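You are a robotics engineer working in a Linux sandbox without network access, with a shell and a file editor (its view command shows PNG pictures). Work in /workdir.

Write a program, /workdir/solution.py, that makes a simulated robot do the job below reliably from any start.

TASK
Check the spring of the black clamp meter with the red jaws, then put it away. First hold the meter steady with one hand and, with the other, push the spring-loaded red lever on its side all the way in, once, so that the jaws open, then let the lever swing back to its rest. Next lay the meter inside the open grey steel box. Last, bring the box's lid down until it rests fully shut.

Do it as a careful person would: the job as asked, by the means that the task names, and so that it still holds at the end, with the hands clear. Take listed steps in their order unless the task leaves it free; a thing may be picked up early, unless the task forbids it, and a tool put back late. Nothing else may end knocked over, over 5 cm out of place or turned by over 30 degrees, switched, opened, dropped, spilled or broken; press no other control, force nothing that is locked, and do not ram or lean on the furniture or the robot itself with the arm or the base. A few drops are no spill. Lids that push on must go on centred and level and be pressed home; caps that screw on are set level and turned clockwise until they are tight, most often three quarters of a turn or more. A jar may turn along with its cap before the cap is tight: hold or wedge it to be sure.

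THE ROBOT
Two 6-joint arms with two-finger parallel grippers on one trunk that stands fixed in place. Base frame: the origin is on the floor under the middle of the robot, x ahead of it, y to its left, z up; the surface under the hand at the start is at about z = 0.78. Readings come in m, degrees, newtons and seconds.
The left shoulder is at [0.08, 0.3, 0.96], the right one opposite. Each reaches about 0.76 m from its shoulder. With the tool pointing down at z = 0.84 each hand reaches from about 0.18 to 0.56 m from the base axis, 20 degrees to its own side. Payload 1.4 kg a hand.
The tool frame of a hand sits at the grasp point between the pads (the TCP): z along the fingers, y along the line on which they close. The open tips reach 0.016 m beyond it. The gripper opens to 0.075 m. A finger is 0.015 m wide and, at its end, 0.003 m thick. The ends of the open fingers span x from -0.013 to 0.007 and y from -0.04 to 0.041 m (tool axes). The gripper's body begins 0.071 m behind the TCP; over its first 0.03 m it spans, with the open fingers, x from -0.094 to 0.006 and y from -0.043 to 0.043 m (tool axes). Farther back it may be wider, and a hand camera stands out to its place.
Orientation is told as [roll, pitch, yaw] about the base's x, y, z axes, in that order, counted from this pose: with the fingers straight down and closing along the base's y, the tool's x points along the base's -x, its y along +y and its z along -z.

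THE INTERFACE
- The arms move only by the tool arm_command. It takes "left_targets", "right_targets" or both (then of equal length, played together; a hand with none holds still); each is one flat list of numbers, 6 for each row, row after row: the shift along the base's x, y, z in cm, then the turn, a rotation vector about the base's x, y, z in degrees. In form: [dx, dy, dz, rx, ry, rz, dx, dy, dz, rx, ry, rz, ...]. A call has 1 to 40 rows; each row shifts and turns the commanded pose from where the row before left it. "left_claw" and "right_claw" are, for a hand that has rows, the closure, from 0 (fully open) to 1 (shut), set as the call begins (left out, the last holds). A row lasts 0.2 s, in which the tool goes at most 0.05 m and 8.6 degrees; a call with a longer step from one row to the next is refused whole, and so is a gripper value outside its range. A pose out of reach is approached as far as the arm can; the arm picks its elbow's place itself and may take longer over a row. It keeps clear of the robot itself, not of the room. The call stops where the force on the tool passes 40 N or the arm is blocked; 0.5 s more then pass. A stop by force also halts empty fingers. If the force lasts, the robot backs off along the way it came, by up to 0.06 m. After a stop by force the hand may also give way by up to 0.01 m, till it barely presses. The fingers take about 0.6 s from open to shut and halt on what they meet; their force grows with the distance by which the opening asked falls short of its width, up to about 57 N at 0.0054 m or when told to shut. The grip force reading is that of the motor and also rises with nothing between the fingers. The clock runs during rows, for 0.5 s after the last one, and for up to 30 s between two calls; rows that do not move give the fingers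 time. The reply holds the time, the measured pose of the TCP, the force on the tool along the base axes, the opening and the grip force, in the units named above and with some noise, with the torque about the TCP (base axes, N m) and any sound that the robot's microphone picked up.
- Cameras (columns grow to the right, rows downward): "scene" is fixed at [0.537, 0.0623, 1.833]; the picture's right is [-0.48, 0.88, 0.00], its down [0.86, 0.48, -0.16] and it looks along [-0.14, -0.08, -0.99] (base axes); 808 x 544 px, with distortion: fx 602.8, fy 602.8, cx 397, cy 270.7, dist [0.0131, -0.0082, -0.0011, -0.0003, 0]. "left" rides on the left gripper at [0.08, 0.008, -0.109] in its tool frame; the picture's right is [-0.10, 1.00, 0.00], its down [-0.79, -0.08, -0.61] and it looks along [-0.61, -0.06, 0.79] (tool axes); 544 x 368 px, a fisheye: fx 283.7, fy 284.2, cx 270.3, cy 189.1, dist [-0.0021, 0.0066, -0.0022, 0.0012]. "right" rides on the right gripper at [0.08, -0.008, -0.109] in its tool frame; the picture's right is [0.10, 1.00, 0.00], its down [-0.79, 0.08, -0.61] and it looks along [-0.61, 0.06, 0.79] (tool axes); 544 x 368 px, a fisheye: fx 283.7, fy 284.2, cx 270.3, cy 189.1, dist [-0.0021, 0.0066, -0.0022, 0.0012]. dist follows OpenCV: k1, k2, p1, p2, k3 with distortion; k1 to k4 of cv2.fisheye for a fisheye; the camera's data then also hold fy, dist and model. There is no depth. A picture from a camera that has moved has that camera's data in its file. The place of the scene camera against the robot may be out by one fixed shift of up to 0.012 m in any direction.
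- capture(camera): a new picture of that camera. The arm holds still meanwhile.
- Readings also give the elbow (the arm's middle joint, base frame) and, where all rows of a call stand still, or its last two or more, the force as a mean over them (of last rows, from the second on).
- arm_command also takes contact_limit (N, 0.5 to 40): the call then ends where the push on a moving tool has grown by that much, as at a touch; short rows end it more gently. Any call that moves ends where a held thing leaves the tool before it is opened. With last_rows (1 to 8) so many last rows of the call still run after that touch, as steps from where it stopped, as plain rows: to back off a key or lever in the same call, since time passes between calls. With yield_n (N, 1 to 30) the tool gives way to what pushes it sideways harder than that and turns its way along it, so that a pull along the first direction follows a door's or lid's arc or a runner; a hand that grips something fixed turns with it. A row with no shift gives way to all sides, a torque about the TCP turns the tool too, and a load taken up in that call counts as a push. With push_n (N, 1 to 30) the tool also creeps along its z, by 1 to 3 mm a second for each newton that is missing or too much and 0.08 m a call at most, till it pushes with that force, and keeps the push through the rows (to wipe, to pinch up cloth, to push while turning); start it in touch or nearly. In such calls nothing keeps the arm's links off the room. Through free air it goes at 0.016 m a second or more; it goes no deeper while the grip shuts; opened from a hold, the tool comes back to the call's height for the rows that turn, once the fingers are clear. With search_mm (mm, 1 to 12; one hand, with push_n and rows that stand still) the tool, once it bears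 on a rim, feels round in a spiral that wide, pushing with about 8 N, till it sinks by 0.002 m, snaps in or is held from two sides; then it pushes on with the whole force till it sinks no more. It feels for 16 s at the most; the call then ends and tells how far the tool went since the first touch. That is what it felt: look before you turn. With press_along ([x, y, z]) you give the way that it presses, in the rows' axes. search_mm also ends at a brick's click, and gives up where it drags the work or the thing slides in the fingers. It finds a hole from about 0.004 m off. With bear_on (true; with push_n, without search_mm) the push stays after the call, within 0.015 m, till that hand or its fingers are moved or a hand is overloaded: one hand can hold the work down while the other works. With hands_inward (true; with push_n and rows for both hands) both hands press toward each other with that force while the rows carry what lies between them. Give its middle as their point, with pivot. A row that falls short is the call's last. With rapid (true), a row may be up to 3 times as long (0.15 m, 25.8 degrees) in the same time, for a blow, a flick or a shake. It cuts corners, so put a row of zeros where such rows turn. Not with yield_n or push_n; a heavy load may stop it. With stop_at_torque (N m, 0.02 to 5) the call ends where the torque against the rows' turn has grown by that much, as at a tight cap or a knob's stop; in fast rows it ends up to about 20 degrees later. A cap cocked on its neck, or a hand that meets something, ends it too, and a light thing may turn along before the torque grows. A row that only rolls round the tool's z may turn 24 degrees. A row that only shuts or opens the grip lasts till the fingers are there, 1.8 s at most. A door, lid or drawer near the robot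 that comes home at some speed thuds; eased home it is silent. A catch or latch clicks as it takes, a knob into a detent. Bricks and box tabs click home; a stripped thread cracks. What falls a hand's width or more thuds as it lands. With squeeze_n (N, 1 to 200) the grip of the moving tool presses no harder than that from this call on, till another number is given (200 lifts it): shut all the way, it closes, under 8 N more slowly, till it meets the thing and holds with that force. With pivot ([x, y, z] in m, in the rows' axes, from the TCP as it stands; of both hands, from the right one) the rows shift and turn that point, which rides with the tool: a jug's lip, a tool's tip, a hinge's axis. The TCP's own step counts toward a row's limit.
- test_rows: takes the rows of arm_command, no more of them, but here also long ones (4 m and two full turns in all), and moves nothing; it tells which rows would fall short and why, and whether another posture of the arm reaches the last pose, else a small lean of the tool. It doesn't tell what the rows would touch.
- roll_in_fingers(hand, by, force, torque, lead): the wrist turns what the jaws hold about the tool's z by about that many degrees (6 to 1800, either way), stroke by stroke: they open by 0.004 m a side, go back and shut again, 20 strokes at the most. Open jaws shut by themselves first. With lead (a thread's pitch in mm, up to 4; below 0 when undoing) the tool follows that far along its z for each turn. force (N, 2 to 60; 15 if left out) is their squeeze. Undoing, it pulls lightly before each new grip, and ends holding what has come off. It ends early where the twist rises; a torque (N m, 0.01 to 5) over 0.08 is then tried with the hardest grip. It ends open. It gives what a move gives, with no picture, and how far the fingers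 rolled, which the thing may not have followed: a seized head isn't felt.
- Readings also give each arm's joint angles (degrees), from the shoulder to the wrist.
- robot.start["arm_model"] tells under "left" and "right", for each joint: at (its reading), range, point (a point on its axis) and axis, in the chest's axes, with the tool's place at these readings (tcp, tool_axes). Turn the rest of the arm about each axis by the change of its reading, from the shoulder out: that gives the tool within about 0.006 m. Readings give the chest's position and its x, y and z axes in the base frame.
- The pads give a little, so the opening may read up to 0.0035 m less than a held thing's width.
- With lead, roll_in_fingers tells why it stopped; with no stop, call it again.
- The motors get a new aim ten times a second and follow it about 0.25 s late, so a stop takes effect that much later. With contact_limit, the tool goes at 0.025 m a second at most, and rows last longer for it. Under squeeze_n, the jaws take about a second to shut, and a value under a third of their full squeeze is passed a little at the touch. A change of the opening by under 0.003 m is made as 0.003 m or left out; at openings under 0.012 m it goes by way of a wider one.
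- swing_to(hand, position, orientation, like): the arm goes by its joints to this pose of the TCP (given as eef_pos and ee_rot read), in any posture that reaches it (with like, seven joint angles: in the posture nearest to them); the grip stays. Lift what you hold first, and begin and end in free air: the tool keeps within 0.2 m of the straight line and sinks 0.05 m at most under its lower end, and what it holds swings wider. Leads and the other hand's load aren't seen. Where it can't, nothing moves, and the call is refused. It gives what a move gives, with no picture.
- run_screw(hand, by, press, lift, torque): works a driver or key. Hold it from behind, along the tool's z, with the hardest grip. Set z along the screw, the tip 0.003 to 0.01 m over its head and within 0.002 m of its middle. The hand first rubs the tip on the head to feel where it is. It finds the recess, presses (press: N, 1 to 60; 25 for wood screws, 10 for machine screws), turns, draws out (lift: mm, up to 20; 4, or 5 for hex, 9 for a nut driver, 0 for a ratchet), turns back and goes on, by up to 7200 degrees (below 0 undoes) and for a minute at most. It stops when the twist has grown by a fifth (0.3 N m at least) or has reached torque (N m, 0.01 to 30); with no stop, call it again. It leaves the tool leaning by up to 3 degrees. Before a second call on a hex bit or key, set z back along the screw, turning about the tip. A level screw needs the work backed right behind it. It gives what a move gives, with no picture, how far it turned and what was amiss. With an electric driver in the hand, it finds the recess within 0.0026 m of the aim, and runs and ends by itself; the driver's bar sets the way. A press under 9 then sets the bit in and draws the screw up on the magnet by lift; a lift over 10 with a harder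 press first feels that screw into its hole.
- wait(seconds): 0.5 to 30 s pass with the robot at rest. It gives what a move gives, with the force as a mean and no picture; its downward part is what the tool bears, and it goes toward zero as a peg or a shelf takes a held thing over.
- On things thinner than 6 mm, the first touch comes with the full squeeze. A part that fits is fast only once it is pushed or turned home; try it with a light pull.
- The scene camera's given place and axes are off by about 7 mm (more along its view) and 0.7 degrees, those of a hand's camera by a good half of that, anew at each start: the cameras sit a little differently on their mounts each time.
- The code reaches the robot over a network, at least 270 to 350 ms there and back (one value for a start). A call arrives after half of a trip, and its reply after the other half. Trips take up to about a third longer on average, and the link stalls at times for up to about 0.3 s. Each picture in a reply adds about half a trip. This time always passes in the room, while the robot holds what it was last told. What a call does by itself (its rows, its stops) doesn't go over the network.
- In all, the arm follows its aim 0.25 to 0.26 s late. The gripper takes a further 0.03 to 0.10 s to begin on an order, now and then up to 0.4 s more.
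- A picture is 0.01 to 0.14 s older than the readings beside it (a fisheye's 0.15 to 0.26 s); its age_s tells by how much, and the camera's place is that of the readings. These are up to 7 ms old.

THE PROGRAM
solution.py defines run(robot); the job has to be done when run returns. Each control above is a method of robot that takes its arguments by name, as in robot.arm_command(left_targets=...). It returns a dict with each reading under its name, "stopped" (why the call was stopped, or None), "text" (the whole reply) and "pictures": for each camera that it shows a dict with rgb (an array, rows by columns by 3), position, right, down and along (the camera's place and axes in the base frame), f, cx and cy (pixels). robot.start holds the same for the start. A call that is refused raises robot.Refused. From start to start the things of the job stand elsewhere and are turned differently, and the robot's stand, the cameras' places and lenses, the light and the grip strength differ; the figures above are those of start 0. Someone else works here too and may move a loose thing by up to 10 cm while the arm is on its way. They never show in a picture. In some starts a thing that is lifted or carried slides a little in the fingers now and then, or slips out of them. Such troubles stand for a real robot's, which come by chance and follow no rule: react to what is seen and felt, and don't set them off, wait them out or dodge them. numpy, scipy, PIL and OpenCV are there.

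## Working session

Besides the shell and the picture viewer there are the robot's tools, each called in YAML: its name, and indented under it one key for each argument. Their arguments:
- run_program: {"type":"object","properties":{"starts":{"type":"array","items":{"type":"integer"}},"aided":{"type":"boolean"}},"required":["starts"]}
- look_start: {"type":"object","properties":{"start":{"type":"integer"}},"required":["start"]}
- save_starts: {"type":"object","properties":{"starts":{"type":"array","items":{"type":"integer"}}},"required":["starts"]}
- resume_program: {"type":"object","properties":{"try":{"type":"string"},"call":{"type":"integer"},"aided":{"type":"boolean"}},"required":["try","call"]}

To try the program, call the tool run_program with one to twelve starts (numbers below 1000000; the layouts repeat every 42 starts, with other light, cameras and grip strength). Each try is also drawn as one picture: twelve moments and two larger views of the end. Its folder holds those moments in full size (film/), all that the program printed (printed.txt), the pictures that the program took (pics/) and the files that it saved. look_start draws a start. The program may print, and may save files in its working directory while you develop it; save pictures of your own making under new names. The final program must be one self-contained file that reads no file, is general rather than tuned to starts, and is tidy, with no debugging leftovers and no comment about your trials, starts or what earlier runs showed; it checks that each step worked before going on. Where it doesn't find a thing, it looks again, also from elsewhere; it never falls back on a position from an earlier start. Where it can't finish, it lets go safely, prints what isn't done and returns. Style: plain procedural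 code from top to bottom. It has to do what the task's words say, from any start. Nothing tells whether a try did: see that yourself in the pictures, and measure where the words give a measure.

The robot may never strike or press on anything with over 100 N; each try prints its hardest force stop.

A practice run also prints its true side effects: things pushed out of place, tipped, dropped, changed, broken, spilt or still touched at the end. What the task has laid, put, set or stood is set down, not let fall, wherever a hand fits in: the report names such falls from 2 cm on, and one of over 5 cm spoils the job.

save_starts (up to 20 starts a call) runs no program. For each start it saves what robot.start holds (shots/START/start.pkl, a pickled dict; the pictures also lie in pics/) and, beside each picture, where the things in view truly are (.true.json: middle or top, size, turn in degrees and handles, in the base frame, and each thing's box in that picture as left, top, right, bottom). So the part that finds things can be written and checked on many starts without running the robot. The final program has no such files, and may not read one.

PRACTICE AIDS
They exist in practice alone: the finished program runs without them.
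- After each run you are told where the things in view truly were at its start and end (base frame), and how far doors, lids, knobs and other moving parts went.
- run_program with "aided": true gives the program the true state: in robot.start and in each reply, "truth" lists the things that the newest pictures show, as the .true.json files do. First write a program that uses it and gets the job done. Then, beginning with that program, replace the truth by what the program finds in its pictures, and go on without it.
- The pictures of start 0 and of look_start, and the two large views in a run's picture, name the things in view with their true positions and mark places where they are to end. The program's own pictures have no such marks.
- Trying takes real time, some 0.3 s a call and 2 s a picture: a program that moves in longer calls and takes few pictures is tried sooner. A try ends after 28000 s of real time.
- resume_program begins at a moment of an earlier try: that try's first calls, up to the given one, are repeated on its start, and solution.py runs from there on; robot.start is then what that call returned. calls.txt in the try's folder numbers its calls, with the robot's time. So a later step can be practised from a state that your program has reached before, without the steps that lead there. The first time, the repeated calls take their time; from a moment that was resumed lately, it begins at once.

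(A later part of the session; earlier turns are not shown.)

View /workdir/view/m1.png

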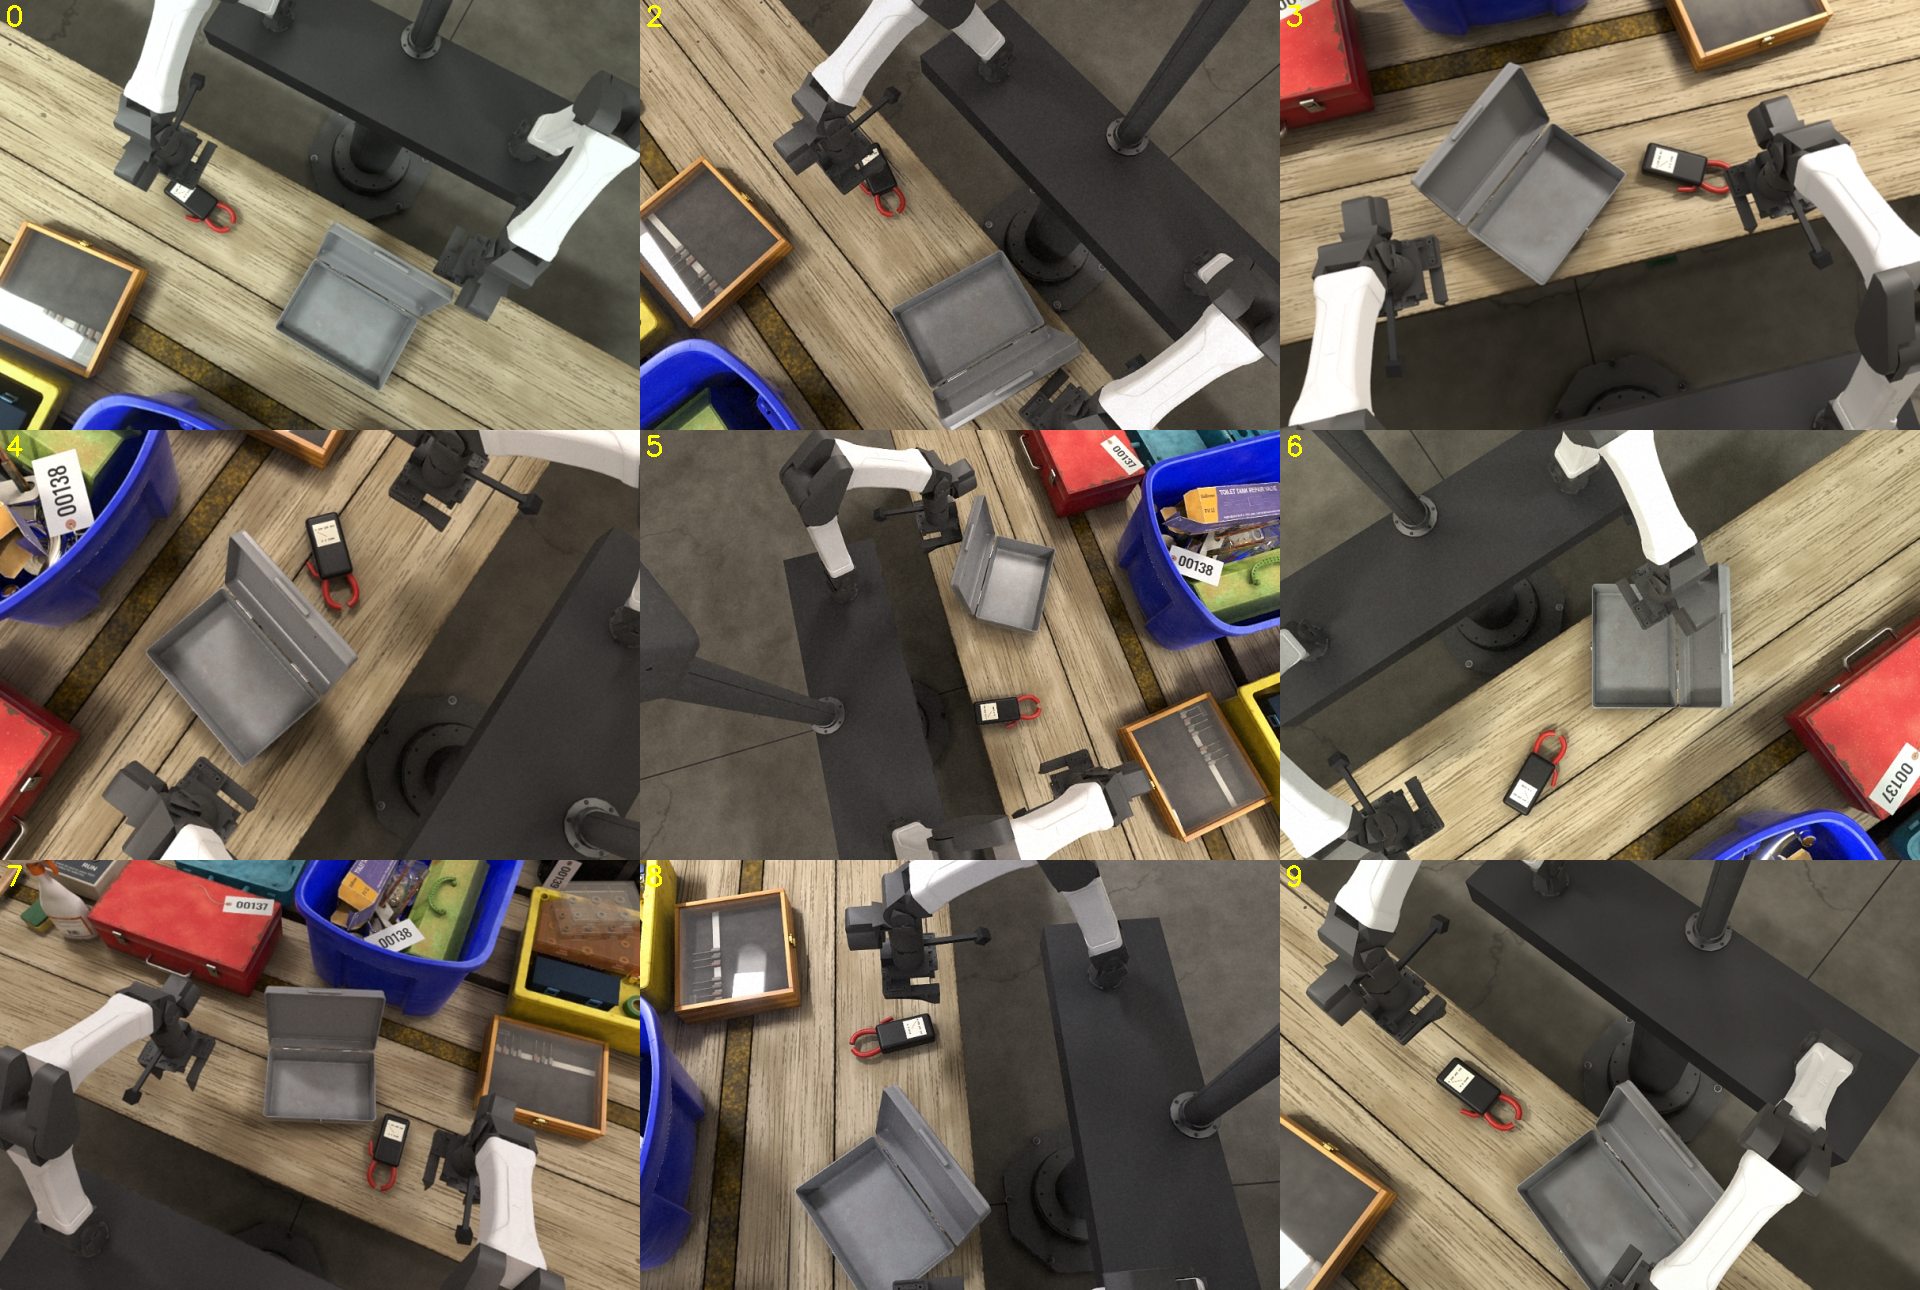

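```bash
cd /workdir; cat > dev/summ.py <<'E'
import json,glob,pickle,os,numpy as np
for s in sorted(int(d) for d in os.listdir('shots')):
    f=f'shots/{s}/pics/000_scene.true.json'
    if not os.path.exists(f): continue
    T=json.load(open(f))['things']
    st=pickle.load(open(f'shots/{s}/start.pkl','rb'))
    m=[t for t in T if t['name']=='clamp meter']; b=[t for t in T if t['name']=='cash box' and 'centre' in t]; l=[t for t in T if t['name']=='cash box lid']
    print(s,'meter',m and (m[0]['centre'][:2],m[0]['yaw']),'box',b and (b[0]['centre'][:2],b[0]['yaw']),l and l[0]['now'],'L',np.round(st['left_eef_pos'],2),'R',np.round(st['right_eef_pos'],2))
E
python3 dev/summ.py
cat > dev/crop.py <<'E'
import sys,pickle,os,cv2,json,numpy as np
name=sys.argv[2]; half=int(sys.argv[3]); sc=int(sys.argv[4]); cam=sys.argv[5]
ims=[]
for s in sys.argv[6:]:
    st=pickle.load(open(f'shots/{s}/start.pkl','rb'))
    T=json.load(open(f'shots/{s}/pics/000_{cam}.true.json'))['things']
    b=[t for t in T if t['name']==name and 'box' in t][0]['box']
    im=st['pictures'][cam]['rgb'][:,:,::-1].copy()
    c=cv2.getRectSubPix(im,(2*half,2*half),((b[0]+b[2])//2+.5,(b[1]+b[3])//2+.5))
    ims.append(cv2.resize(c,None,fx=sc,fy=sc,interpolation=cv2.INTER_CUBIC))
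while len(ims)%2: ims.append(np.zeros_like(ims[0]))
cv2.imwrite(sys.argv[1],np.vstack([np.hstack(ims[i:i+2]) for i in range(0,len(ims),2)]))
E
python3 dev/crop.py view/c1.png 'clamp meter' 70 5 scene 4 9 13 8
```

```text
0 meter ([0.496, -0.248], 83.0) box ([0.568, 0.152], 89.0) 105.0 L [0.31 0.3  0.89] R [ 0.4  -0.3   0.88]
2 meter ([0.4, -0.275], 75.0) box ([0.448, 0.069], -11.0) 105.0 L [0.4  0.3  0.88] R [ 0.4  -0.3   0.88]
3 meter ([0.543, -0.211], -119.0) box ([0.533, 0.058], -50.0) 105.0 L [0.4  0.3  0.88] R [ 0.4  -0.3   0.88]
4 meter ([0.517, -0.142], 139.0) box ([0.542, 0.118], 166.0) 105.0 L [0.4  0.3  0.88] R [ 0.4  -0.3   0.88]
5 meter ([0.382, -0.101], -9.0) box ([0.504, 0.213], 59.0) 105.0 L [0.29 0.38 0.89] R [ 0.4  -0.3   0.89]
6 meter ([0.504, -0.084], 116.0) box ([0.409, 0.216], -34.0) 105.0 L [0.31 0.3  0.89] R [ 0.4  -0.3   0.88]
7 meter ([0.453, -0.177], -176.0) box ([0.534, 0.022], -69.0) 105.0 L [0.4  0.3  0.89] R [ 0.4  -0.3   0.88]
8 meter ([0.493, -0.23], 11.0) box ([0.533, 0.132], 122.0) 105.0 L [0.4  0.3  0.89] R [ 0.4  -0.3   0.88]
9 meter ([0.456, -0.132], 92.0) box ([0.488, 0.172], 78.0) 105.0 L [0.5  0.3  0.87] R [ 0.4  -0.3   0.88]
10 meter ([0.436, -0.093], 135.0) box ([0.394, 0.249], -91.0) 105.0 L [0.4  0.3  0.89] R [ 0.4  -0.3   0.88]
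11 meter ([0.373, -0.166], 60.0) box ([0.41, 0.076], -101.0) 105.0 L [0.4  0.3  0.89] R [ 0.4  -0.3   0.88]
12 meter ([0.362, -0.252], -131.0) box ([0.397, 0.2], -88.0) 105.0 L [0.4  0.3  0.88] R [ 0.4  -0.3   0.88]
13 meter ([0.517, -0.232], 43.0) box ([0.476, 0.066], -151.0) 105.0 L [0.4  0.3  0.88] R [ 0.4  -0.3   0.88]
14 meter ([0.597, -0.147], -34.0) box ([0.564, 0.138], -7.0) 105.0 L [0.31 0.3  0.88] R [ 0.4  -0.3   0.88]
15 meter ([0.49, -0.166], 73.0) box ([0.482, 0.287], 179.0) 105.0 L [0.4  0.3  0.89] R [ 0.4  -0.3   0.88]
16 meter ([0.542, -0.07], 39.0) box ([0.48, 0.177], 95.0) 105.0 L [0.39 0.3  0.89] R [ 0.4  -0.3   0.89]
17 meter ([0.541, -0.233], -170.0) box ([0.576, 0.144], 30.0) 105.0 L [0.31 0.3  0.89] R [ 0.39 -0.3   0.88]
18 meter ([0.402, -0.072], 142.0) box ([0.543, 0.165], 89.0) 105.0 L [0.5  0.3  0.86] R [ 0.4  -0.3   0.88]
19 meter ([0.467, -0.144], 126.0) box ([0.502, 0.153], -101.0) 105.0 L [0.4  0.3  0.89] R [ 0.39 -0.3   0.88]
20 meter ([0.349, -0.186], -108.0) box ([0.471, 0.078], -174.0) 105.0 L [0.39 0.3  0.89] R [ 0.4  -0.3   0.88]
21 meter ([0.389, -0.3], 112.0) box ([0.48, 0.165], -99.0) 105.0 L [0.4  0.3  0.88] R [ 0.4  -0.3   0.88]
22 meter ([0.44, -0.259], 75.0) box ([0.56, 0.292], 90.0) 105.0 L [0.31 0.3  0.89] R [ 0.4  -0.3   0.88]
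23 meter ([0.465, -0.07], 46.0) box ([0.357, 0.235], -73.0) 105.0 L [0.31 0.3  0.88] R [ 0.4  -0.3   0.88]
24 meter ([0.49, -0.19], -103.0) box ([0.537, 0.249], 174.0) 105.0 L [0.4  0.3  0.89] R [ 0.4  -0.3   0.88]
25 meter ([0.516, -0.189], 18.0) box ([0.56, 0.208], 148.0) 105.0 L [0.4  0.3  0.89] R [ 0.4  -0.3   0.88]
26 meter ([0.368, -0.184], 87.0) box ([0.357, 0.232], -107.0) 105.0 L [0.4  0.3  0.89] R [ 0.4  -0.3   0.88]
27 meter ([0.55, -0.214], -59.0) box ([0.552, 0.168], 5.0) 105.0 L [0.31 0.3  0.89] R [ 0.4  -0.3   0.89]
28 meter ([0.531, -0.108], -11.0) box ([0.615, 0.133], 109.0) 105.0 L [0.4  0.3  0.88] R [ 0.4  -0.3   0.88]
29 meter ([0.526, -0.148], 174.0) box ([0.49, 0.185], -6.0) 105.0 L [0.39 0.22 0.89] R [ 0.4  -0.3   0.89]
30 meter ([0.41, -0.097], 57.0) box ([0.543, 0.159], -35.0) 105.0 L [0.4  0.3  0.89] R [ 0.4  -0.3   0.88]
31 meter ([0.516, -0.164], -51.0) box ([0.564, 0.174], -114.0) 105.0 L [0.4  0.3  0.88] R [ 0.39 -0.3   0.88]
32 meter ([0.415, -0.179], -76.0) box ([0.479, 0.177], 90.0) 105.0 L [0.4  0.3  0.89] R [ 0.4  -0.3   0.88]
33 meter ([0.526, -0.249], -55.0) box ([0.467, 0.142], -161.0) 105.0 L [0.39 0.3  0.89] R [ 0.4  -0.3   0.88]
34 meter ([0.322, -0.232], 18.0) box ([0.51, 0.09], -30.0) 105.0 L [0.31 0.3  0.88] R [ 0.39 -0.3   0.88]
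35 meter ([0.537, -0.287], 152.0) box ([0.566, 0.192], -100.0) 105.0 L [0.4  0.3  0.88] R [ 0.4  -0.3   0.88]
36 meter ([0.493, -0.18], -141.0) box ([0.461, 0.146], -100.0) 105.0 L [0.4  0.3  0.89] R [ 0.4  -0.3   0.88]
37 meter ([0.357, -0.211], 58.0) box ([0.512, 0.093], -24.0) 105.0 L [0.31 0.3  0.88] R [ 0.4  -0.3   0.88]
38 meter ([0.468, -0.286], -84.0) box ([0.53, -0.002], -179.0) 105.0 L [0.4  0.3  0.89] R [ 0.4  -0.3   0.88]
39 meter ([0.411, -0.275], 164.0) box ([0.416, 0.055], 37.0) 105.0 L [0.31 0.3  0.88] R [ 0.4  -0.3   0.88]
```

View /workdir/view/c1.png

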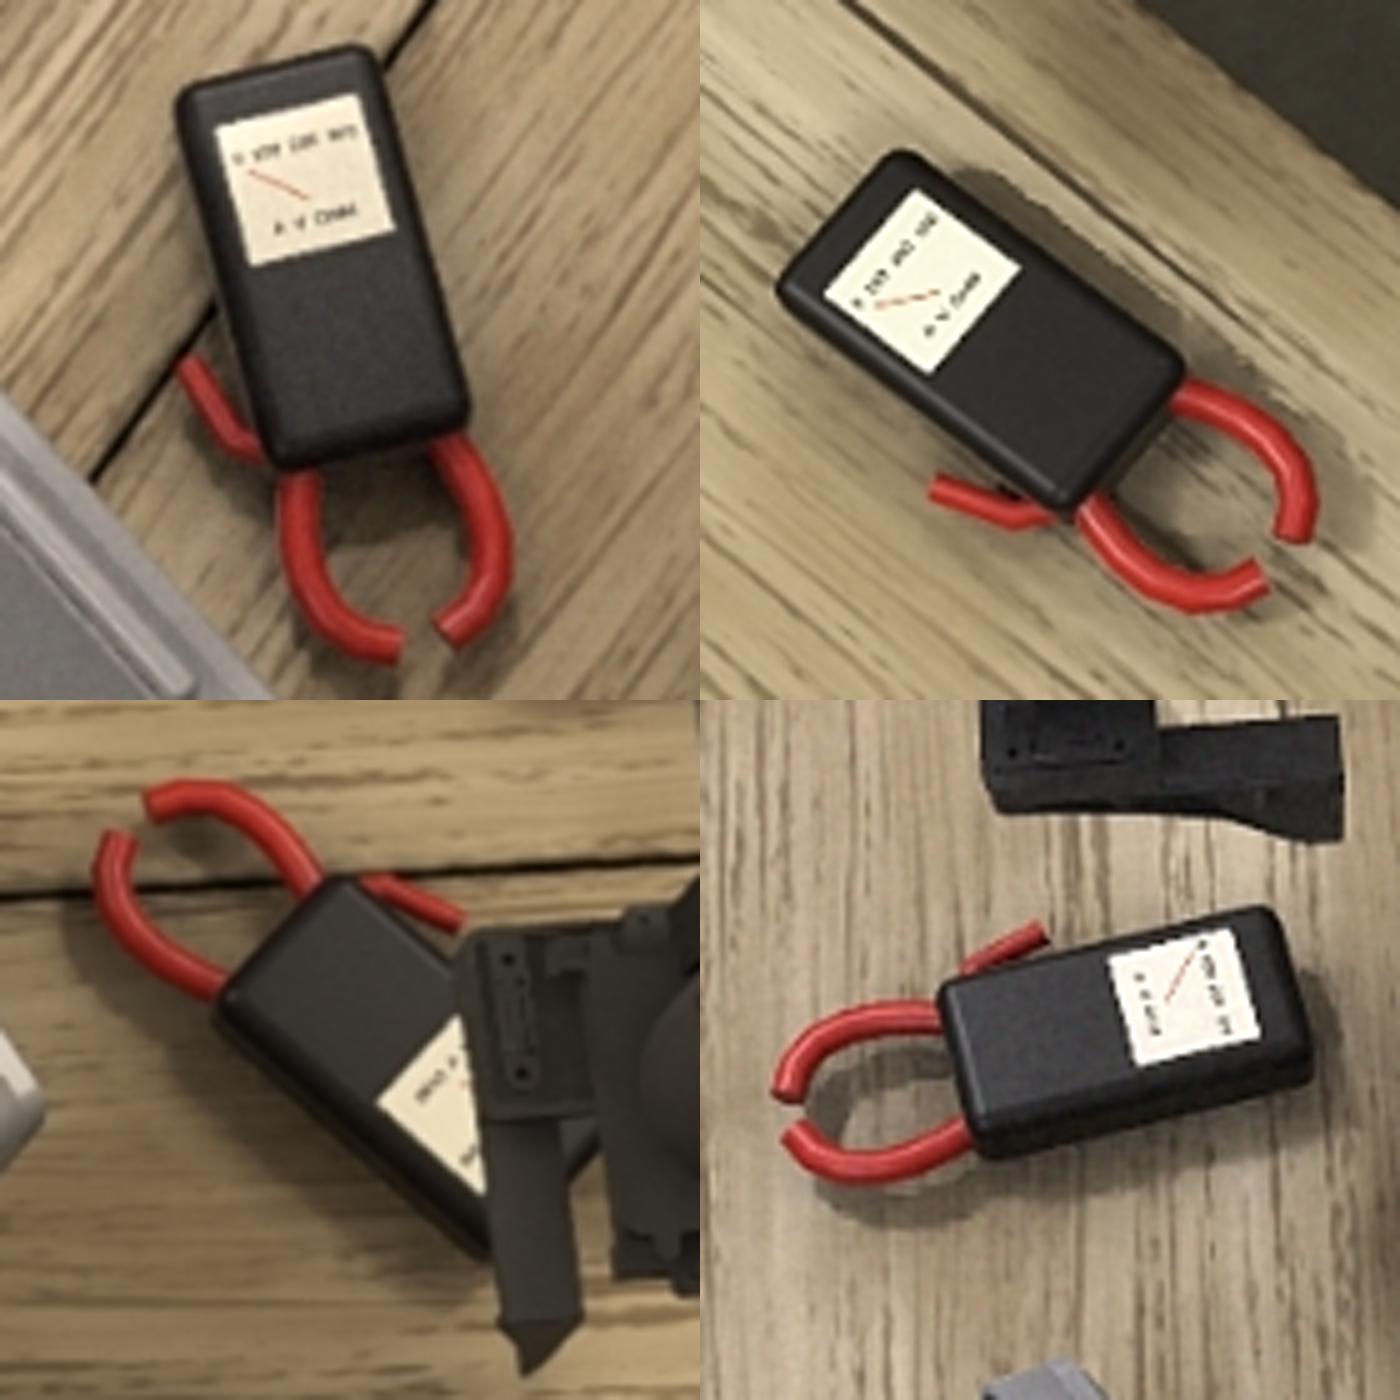

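```bash
cd /workdir; cat > dev/am.py <<'E'
import pickle,numpy as np
from scipy.spatial.transform import Rotation as Rot
np.set_printoptions(precision=4,suppress=True,linewidth=150)
for s in [0,5,9,29]:
  st=pickle.load(open(f'shots/{s}/start.pkl','rb'))
  for h in ['left','right']:
    m=st['arm_model'][h]
    at=np.radians(m['at']);P=np.array(m['point']);A=np.array(m['axis'])
    # bring to reference configuration
    ref=np.radians([0,0,0,90,0,90,0])
    R=np.eye(3);t=np.zeros(3);Ps=[];As=[]
    for i in range(7):
        Ps.append(R@P[i]+t);As.append(R@A[i])
        if i==2: continue
        a=A[i]/np.linalg.norm(A[i]);r=Rot.from_rotvec(a*(ref[i]-at[i])).as_matrix()
        t=t+R@(P[i]-r@P[i]);R=R@r
    if s in(0,5):
        print(s,h);print(np.hstack([Ps,As]));print(R@m['tcp']+t);print(R@np.array(m['tool_axes']).T)
    else: print(R@m['tcp']+t, m['range'])
E
python3 dev/am.py
python3 - <<'E'
import pickle,cv2,numpy as np
ims=[]
for s,(x,y) in [(8,(350,110)),(4,(570,60)),(3,(620,220)),(3,(120,330))]:
    st=pickle.load(open(f'/workdir/shots/{s}/start.pkl','rb'))
    im=st['pictures']['scene']['rgb'][:,:,::-1].copy()
    c=cv2.getRectSubPix(im,(230,230),(x,y))
    c=(255*(c/255.)**0.55).astype(np.uint8)
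    ims.append(cv2.resize(c,None,fx=3,fy=3,interpolation=cv2.INTER_CUBIC))
cv2.imwrite('/workdir/view/c1.png',np.vstack([np.hstack(ims[:2]),np.hstack(ims[2:])]))
E
```

```text
0 left
[[ 0.06    0.3    -0.0409  0.      0.     -1.    ]
 [ 0.08    0.3     0.      0.0001  1.      0.    ]
 [ 0.08    0.3     0.      0.      0.      0.    ]
 [ 0.08    0.2999  0.264   0.0001  1.     -0.    ]
 [ 0.325   0.3     0.324   0.0001  1.      0.    ]
 [ 0.399   0.3     0.3635  0.0001 -0.      1.    ]
 [ 0.4343  0.2999  0.3239 -1.      0.      0.0001]]
[0.5653 0.3    0.28  ]
[[-0.0001  0.0001  1.    ]
 [ 0.      1.     -0.    ]
 [-1.      0.0001 -0.0001]]
0 right
[[ 0.06   -0.3    -0.0409  0.      0.      1.    ]
 [ 0.08   -0.2999  0.     -0.0001  1.      0.    ]
 [ 0.08   -0.2999  0.      0.      0.      0.    ]
 [ 0.08   -0.3     0.264  -0.0001  1.      0.    ]
 [ 0.325  -0.2999  0.324  -0.0001  1.     -0.    ]
 [ 0.399  -0.3     0.3635 -0.0001 -0.     -1.    ]
 [ 0.4343 -0.3     0.324   1.      0.0002 -0.0001]]
[ 0.5652 -0.2999  0.28  ]
[[-0.0001 -0.0002  1.    ]
 [-0.0001  1.      0.0002]
 [-1.     -0.     -0.0001]]
5 left
[[ 0.06    0.3    -0.0409  0.      0.     -1.    ]
 [ 0.08    0.3     0.     -0.0001  1.      0.    ]
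 [ 0.08    0.3     0.      0.      0.      0.    ]
 [ 0.08    0.3     0.264  -0.0001  1.      0.    ]
 [ 0.325   0.3     0.324  -0.0001  1.     -0.    ]
 [ 0.3989  0.3     0.3634 -0.     -0.      1.    ]
 [ 0.4343  0.3001  0.324  -1.     -0.     -0.    ]]
[0.5652 0.3    0.28  ]
[[ 0.0001 -0.      1.    ]
 [ 0.0001  1.      0.    ]
 [-1.      0.0001  0.    ]]
5 right
[[ 0.06   -0.3    -0.0409  0.      0.      1.    ]
 [ 0.08   -0.3     0.     -0.      1.      0.    ]
 [ 0.08   -0.3     0.      0.      0.      0.    ]
 [ 0.08   -0.3     0.2639 -0.      1.      0.    ]
 [ 0.325  -0.3     0.324  -0.      1.      0.    ]
 [ 0.399  -0.2999  0.3635 -0.0001 -0.     -1.    ]
 [ 0.4343 -0.2999  0.3241  1.     -0.     -0.    ]]
[ 0.5653 -0.3     0.28  ]
[[-0.0001 -0.      1.    ]
 [ 0.      1.     -0.    ]
 [-1.     -0.     -0.    ]]
[0.5653 0.3    0.2801] [[-148.0, 173.0], [-88.0, 118.0], [0.0, 0.0], [2.0, 175.0], [-88.0, 88.0], [2.0, 178.0], [-118.0, 118.0]]
[ 0.5653 -0.3     0.2801] [[-148.0, 173.0], [-88.0, 118.0], [0.0, 0.0], [2.0, 175.0], [-88.0, 88.0], [2.0, 178.0], [-118.0, 118.0]]
[0.5653 0.3    0.2799] [[-148.0, 173.0], [-88.0, 118.0], [0.0, 0.0], [2.0, 175.0], [-88.0, 88.0], [2.0, 178.0], [-118.0, 118.0]]
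[ 0.5653 -0.2999  0.2801] [[-148.0, 173.0], [-88.0, 118.0], [0.0, 0.0], [2.0, 175.0], [-88.0, 88.0], [2.0, 178.0], [-118.0, 118.0]]
```

View /workdir/view/c1.png

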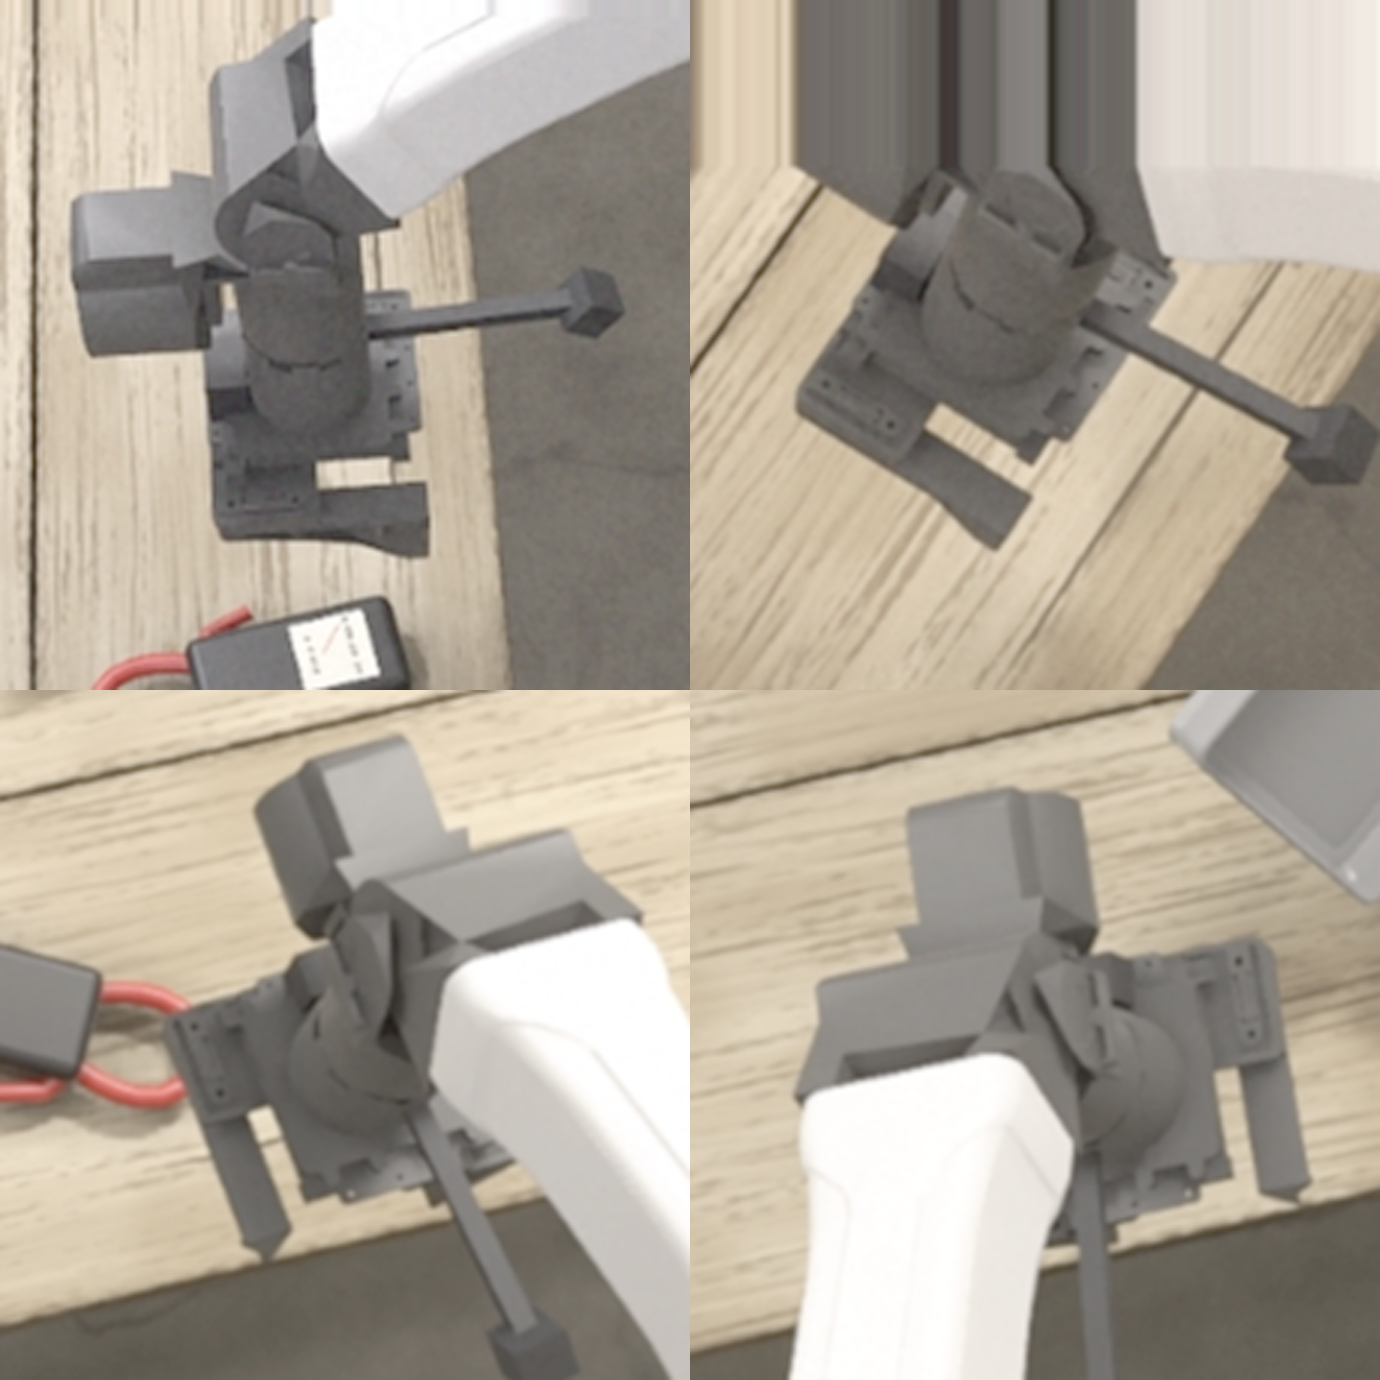

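```bash
cd /workdir; cat > dev/base.py <<'E'
import numpy as np
import cv2
from scipy.spatial.transform import Rotation

DOWN = np.diag([-1.0, 1.0, -1.0])


def rot(v):
    return cv2.Rodrigues(np.asarray(v, float))[0]


def rotvec(R):
    return Rotation.from_matrix(R).as_rotvec()


def rx(a):
    return rot([np.radians(a), 0, 0])


def ry(a):
    return rot([0, np.radians(a), 0])


def rz(a):
    return rot([0, 0, np.radians(a)])


def pose(R, p):
    T = np.eye(4)
    T[:3, :3], T[:3, 3] = R, p
    return T


def inv(T):
    return pose(T[:3, :3].T, -T[:3, :3].T @ T[:3, 3])


def apply(T, P):
    return np.asarray(P, float) @ T[:3, :3].T + T[:3, 3]


def tool_pose(r, h):
    R = Rotation.from_euler("xyz", r[h + "_ee_rot"], degrees=True).as_matrix() @ DOWN
    return pose(R, r[h + "_eef_pos"])


def euler(T):
    return Rotation.from_matrix(T[:3, :3] @ DOWN).as_euler("xyz", degrees=True)


def camera_pose(pic):
    R = np.array([pic["right"], pic["down"], pic["along"]], float).T
    u, _, v = np.linalg.svd(R)
    return pose(u @ v, pic["position"])


def project(pic, P):
    """Pixels of points given in the camera's frame."""
    P = np.asarray(P, float)
    k = pic["dist"]
    x, y, z = P[..., 0], P[..., 1], P[..., 2]
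    if pic["model"] == "fisheye":
        r = np.hypot(x, y) + 1e-12
        t = np.arctan2(r, z)
        t2 = np.minimum(t * t, 2.5)
        s = t * (1 + t2 * (k[0] + t2 * (k[1] + t2 * (k[2] + t2 * k[3])))) / r
        u, v = x * s, y * s
    else:
        x, y = x / np.maximum(z, 1e-3), y / np.maximum(z, 1e-3)
        r2 = np.minimum(x * x + y * y, 2.0)
        s = 1 + r2 * (k[0] + r2 * (k[1] + r2 * k[4]))
        u = x * s + 2 * k[2] * x * y + k[3] * (r2 + 2 * x * x)
        v = y * s + k[2] * (r2 + 2 * y * y) + 2 * k[3] * x * y
    return np.stack([u * pic["f"] + pic["cx"], v * pic["fy"] + pic["cy"]], -1)


def rays(pic, px):
    px = np.asarray(px, float).reshape(-1, 1, 2)
    K = np.array([[pic["f"], 0, pic["cx"]], [0, pic["fy"], pic["cy"]], [0, 0, 1]])
    k = np.asarray(pic["dist"], float)
    if pic["model"] == "fisheye":
        n = cv2.fisheye.undistortPoints(px, K, k)
    else:
        n = cv2.undistortPoints(px, K, k)
    d = np.c_[n.reshape(-1, 2), np.ones(len(px))]
    return d / np.linalg.norm(d, axis=1)[:, None]


SIDE = {"left": 1.0, "right": -1.0}
LOW = np.array([-148.0, -88, 2, -88, 2, -118])
HIGH = np.array([173.0, 118, 175, 88, 178, 118])
UPPER, FORE, FORE_BEND = 0.264, np.hypot(0.245, 0.06), np.degrees(np.arctan2(0.06, 0.245))


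def joints_for(h, T):
    """Joint angles (six, degrees) for the tool pose T, or None."""
    s = SIDE[h]
    x, z = T[:3, 0], T[:3, 2]
    w = T[:3, 3] - 0.1663 * z - 0.044 * x - np.array([0.06, 0.3 * s, 0.96])
    az = np.arctan2(w[1], w[0])
    out, left = np.array([np.cos(az), np.sin(az), 0]), np.array([-np.sin(az), np.cos(az), 0])
    swing = np.arcsin(np.clip(z @ left, -1, 1))
    dip = np.arctan2(-z[2], z @ out)
    if dip < -np.pi / 2:
        dip += 2 * np.pi
    a, b = w @ out - 0.02 - 0.074 * np.cos(dip), w[2] + 0.074 * np.sin(dip)
    d = np.hypot(a, b)
    c = (d * d - UPPER ** 2 - FORE ** 2) / (2 * UPPER * FORE)
    if abs(c) > 1:
        return None
    bend = np.arccos(c)
    q2 = np.degrees(np.arctan2(a, b) - np.arctan2(FORE * np.sin(bend), UPPER + FORE * np.cos(bend)))
    q3 = np.degrees(bend) + FORE_BEND
    q4 = np.degrees(dip) + 90 - q2 - q3
    x0 = -np.sin(dip) * out - np.cos(dip) * np.array([0, 0, 1.0])
    roll = np.degrees(np.arctan2(np.cross(x0, x) @ z, x0 @ x))
    return np.array([-s * np.degrees(az), q2, q3, q4, 90 + s * np.degrees(swing), -s * roll])
E
cat > dev/t1.py <<'E'
from base import *
import pickle
for s in [0,5,9,29]:
  st=pickle.load(open(f'/workdir/shots/{s}/start.pkl','rb'))
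  for h in SIDE:
    print(np.round(joints_for(h,tool_pose(st,h)),1),st[h+'_joint angles'])
    print(np.round(inv(tool_pose(st,h))@camera_pose(st['pictures'][h]),4)[:3].ravel())
E
cd dev; python3 t1.py
cat > exp1.py <<'E'
import pickle
LOG=[]
def run(robot):
    def note(tag,r):
        LOG.append((tag,r)); print(tag, {k:v for k,v in r.items() if k in('t','stopped','left_eef_pos','left_ee_rot','right_eef_pos','right_ee_rot','right_joint angles','right_force','right_finger_gap')}, list(r.get('pictures',{})))
        return r
    def swing(h,T):
        try:
            r=robot.swing_to(hand=h,position=list(map(float,T[:3,3])),orientation=list(map(float,euler(T))))
            print('want',np.round(T[:3,3],4),np.round(euler(T),1),np.round(joints_for(h,T),1))
            return note('swing',r)
        except robot.Refused as e:
            print('refused',e)
    try:
        r=note('up',robot.arm_command(left_targets=[0,0,4,0,0,0]*5,right_targets=[0,0,4,0,0,0]*5))
        print(r['text'])
        r=note('still',robot.arm_command(right_targets=[0]*6))
        r=note('still',robot.arm_command(right_targets=[0]*18))
        r=note('cap',robot.capture(camera='scene'))
        print(r['text'])
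        print(robot.test_rows(right_targets=[30,0,0,0,0,0]))
        swing('left',pose(rz(40)@ry(-40)@DOWN,[0.30,0.50,1.1]))
        for R,p in [(rz(25)@ry(-90)@DOWN,[0.58,-0.05,1.3]),(rz(25)@rx(90)@ry(-90)@DOWN,[0.58,-0.05,1.3]),(rz(25)@rx(-90)@ry(-90)@DOWN,[0.58,-0.05,1.3]),(rz(25)@ry(-150)@DOWN,[0.48,-0.1,1.5])]:
            swing('right',pose(R,p))
            for c in (0,1):
                note('claw',robot.arm_command(right_targets=[0]*24,right_claw=c))
                note('scene',robot.capture(camera='scene'))
                note('right',robot.capture(camera='right'))
    finally:
        pickle.dump(LOG,open('log.pkl','wb'))
E
cat base.py exp1.py > ../solution.py
```

```text
[ 2.000e-01  7.900e+00  1.182e+02  5.350e+01  8.970e+01 -1.000e-01] [0.2, 7.9, 0.0, 118.2, 53.6, 89.7, -0.1]
[-9.690e-02 -7.885e-01 -6.073e-01  8.070e-02  9.953e-01 -7.710e-02
 -5.870e-02  8.000e-03 -5.000e-04 -6.102e-01  7.923e-01 -1.096e-01]
[-0.2 26.7 93.3 59.8 90.4 -0.2] [-0.2, 26.8, 0.0, 93.3, 59.8, 90.4, -0.2]
[ 0.0988 -0.7884 -0.6071  0.0811  0.9951  0.0776  0.0612 -0.0081 -0.0012
 -0.6102  0.7922 -0.1098]
[-15.4   7.2 118.9  53.9  90.4 -15.9] [-15.4, 7.2, 0.0, 118.9, 53.9, 90.4, -15.9]
[-9.640e-02 -7.869e-01 -6.095e-01  8.010e-02  9.953e-01 -7.610e-02
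 -5.910e-02  7.300e-03  1.000e-04 -6.123e-01  7.906e-01 -1.096e-01]
[ 0.3 26.6 93.3 59.9 90.4 -0.2] [0.3, 26.6, 0.0, 93.3, 59.9, 90.4, -0.2]
[ 9.780e-02 -7.870e-01 -6.092e-01  7.930e-02  9.952e-01  7.700e-02
  6.040e-02 -8.500e-03 -6.000e-04 -6.122e-01  7.907e-01 -1.090e-01]
[ 0.2 51.9 54.6 73.1 90.4  0.3] [0.2, 51.8, 0.0, 54.8, 73.0, 90.4, 0.3]
[-0.0968 -0.7868 -0.6096  0.0807  0.9953 -0.0759 -0.0601  0.0074  0.0011
 -0.6126  0.7904 -0.1095]
[-0.1 26.7 93.4 60.  89.7 -0.2] [-0.1, 26.7, 0.0, 93.4, 60.0, 89.7, -0.2]
[ 9.860e-02 -7.873e-01 -6.086e-01  8.040e-02  9.951e-01  7.830e-02
  6.000e-02 -9.300e-03  4.000e-04 -6.115e-01  7.912e-01 -1.100e-01]
[11.7 26.2 93.4 60.2 89.6 11.7] [11.6, 26.2, 0.0, 93.4, 60.2, 89.6, 11.7]
[-0.0966 -0.7875 -0.6087  0.0806  0.9953 -0.0757 -0.0599  0.0084  0.0011
 -0.6117  0.7911 -0.1094]
[ 0.3 26.6 93.1 59.8 89.7 -0.3] [0.3, 26.6, 0.0, 93.2, 59.7, 89.7, -0.3]
[ 9.720e-02 -7.872e-01 -6.090e-01  8.110e-02  9.953e-01  7.690e-02
  5.940e-02 -7.200e-03  1.000e-04 -6.119e-01  7.909e-01 -1.098e-01]
```

run_program:
  starts: [0]
  aided: true

```text
start 0: the program ran to its end; ended at 40 s after 34 calls; force stops 0; side effects: none; picture: runs/003_start0/film.png
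truly, at the start (base frame, m): clamp meter middle [0.496, -0.248, 0.795], turned 83.0 degrees; clamp meter jaw lever middle [0.527, -0.206, 0.795], turned to -0.0 degrees (shut 0.0, open 24.0); cash box top [0.568, 0.152, 0.784], turned 89.0 degrees; cash box lid middle [0.438, 0.155, 0.914], turned to 105.0 degrees (shut 0.0, open 105.0); cash box middle [0.568, 0.152, 0.806], turned 89.0 degrees; bit case latch middle [0.692, -0.411, 0.825], turned to -0.0 degrees (shut 0.0, open 100.0); bit case lid middle [0.814, -0.397, 0.835], turned to -0.0 degrees (shut 0.0, open 100.0); wooden bit case middle [0.81, -0.398, 0.804], turned -83.0 degrees
truly, at the end (base frame, m): clamp meter middle [0.496, -0.248, 0.795], turned 83.0 degrees; clamp meter jaw lever middle [0.527, -0.206, 0.795], turned to -0.0 degrees (shut 0.0, open 24.0); cash box top [0.568, 0.152, 0.784], turned 89.0 degrees; cash box lid middle [0.438, 0.155, 0.914], turned to 105.0 degrees (shut 0.0, open 105.0)
truly, parts that move: clamp meter jaw lever turns from 0 (shut) to 24 (open) degrees: -0 at the start, -0 to -0 on the way, -0 at the end; cash box lid turns from 0 (shut) to 105 (open) degrees: 105 at the start, 105 to 105 on the way, 105 at the end; bit case latch turns from 0 (shut) to 100 (open) degrees: -0 at the start, -0 to -0 on the way, -0 at the end; bit case lid turns from 0 (shut) to 100 (open) degrees: -0 at the start, -0 to -0 on the way, -0 at the end; carton end flap turns from -70 (shut) to 40 (open) degrees: -0.1 at the start, -0.1 to -0.1 on the way, -0.1 at the end
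p': 0.0, 'right_joint angles': [19.9, 18.8, 0.0, 64.9, 6.9, 85.0, 89.9]} []
scene {'stopped': None} ['scene']
right {'stopped': None} ['right']
want [ 0.58 -0.05  1.3 ] [-90.   0. 115.] [ 32.1  18.6  64.4   7.1  97.1 -90. ]
swing {'stopped': None, 't': 24.8, 'left_eef_pos': [0.301, 0.4994, 1.0987], 'left_ee_rot': [0.0, -39.8, 39.6], 'right_eef_pos': [0.5821, -0.0496, 1.2946], 'right_ee_rot': [-89.4, 0.0, 115.1], 'right_force': [-3.1, -2.9, -5.1], 'right_finger_gap': 0.0, 'right_joint angles': [31.9, 18.7, 0.0, 64.9, 7.0, 96.8, -90.0]} []
claw {'stopped': None, 't': 27.1, 'left_eef_pos': [0.301, 0.4993, 1.0986], 'left_ee_rot': [0.0, -39.8, 39.6], 'right_eef_pos': [0.582, -0.0497, 1.2957], 'right_ee_rot': [-89.6, 0.0, 115.1], 'right_force': [0.6, -0.1, 0.5], 'right_finger_gap': 0.0751, 'right_joint angles': [31.9, 18.7, 0.0, 64.7, 6.9, 96.8, -89.9]} []
scene {'stopped': None} ['scene']
right {'stopped': None} ['right']
claw {'stopped': None, 't': 30.3, 'left_eef_pos': [0.301, 0.4993, 1.0986], 'left_ee_rot': [0.0, -39.8, 39.7], 'right_eef_pos': [0.582, -0.0497, 1.2958], 'right_ee_rot': [-89.6, 0.0, 115.1], 'right_force': [1.5, -0.1, -0.7], 'right_finger_gap': 0.0, 'right_joint angles': [31.9, 18.7, 0.0, 64.7, 6.9, 96.8, -89.9]} []
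scene {'stopped': None} ['scene']
right {'stopped': None} ['right']
want [ 0.48 -0.1   1.5 ] [ 180.  -30. -155.] [ 25.6  11.7  69.9 -51.6  90.3  -0.5]
swing {'stopped': None, 't': 33.1, 'left_eef_pos': [0.301, 0.4993, 1.0986], 'left_ee_rot': [0.0, -39.8, 39.7], 'right_eef_pos': [0.4821, -0.099, 1.4985], 'right_ee_rot': [179.9, -30.1, -155.0], 'right_force': [-0.2, 0.9, 1.7], 'right_finger_gap': 0.0, 'right_joint angles': [25.7, 12.1, 0.0, 69.7, -51.6, 90.5, -0.6]} []
claw {'stopped': None, 't': 35.1, 'left_eef_pos': [0.3009, 0.4993, 1.0986], 'left_ee_rot': [0.0, -39.8, 39.7], 'right_eef_pos': [0.4818, -0.099, 1.4987], 'right_ee_rot': [179.8, -30.1, -155.0], 'right_force': [1.8, 1.2, 1.0], 'right_finger_gap': 0.0748, 'right_joint angles': [25.7, 12.1, 0.0, 69.7, -51.6, 90.6, -0.7]} []
scene {'stopped': None} ['scene']
right {'stopped': None} ['right']
claw {'stopped': None, 't': 38.7, 'left_eef_pos': [0.3009, 0.4993, 1.0986], 'left_ee_rot': [0.0, -39.8, 39.7], 'right_eef_pos': [0.4818, -0.0989, 1.4987], 'right_ee_rot': [179.8, -30.1, -155.0], 'right_force': [1.5, 1.5, 1.4], 'right_finger_gap': 0.0, 'right_joint angles': [25.8, 12.0, 0.0, 69.7, -51.6, 90.6, -0.7]} []
scene {'stopped': None} ['scene']
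right {'stopped': None} ['right']
```

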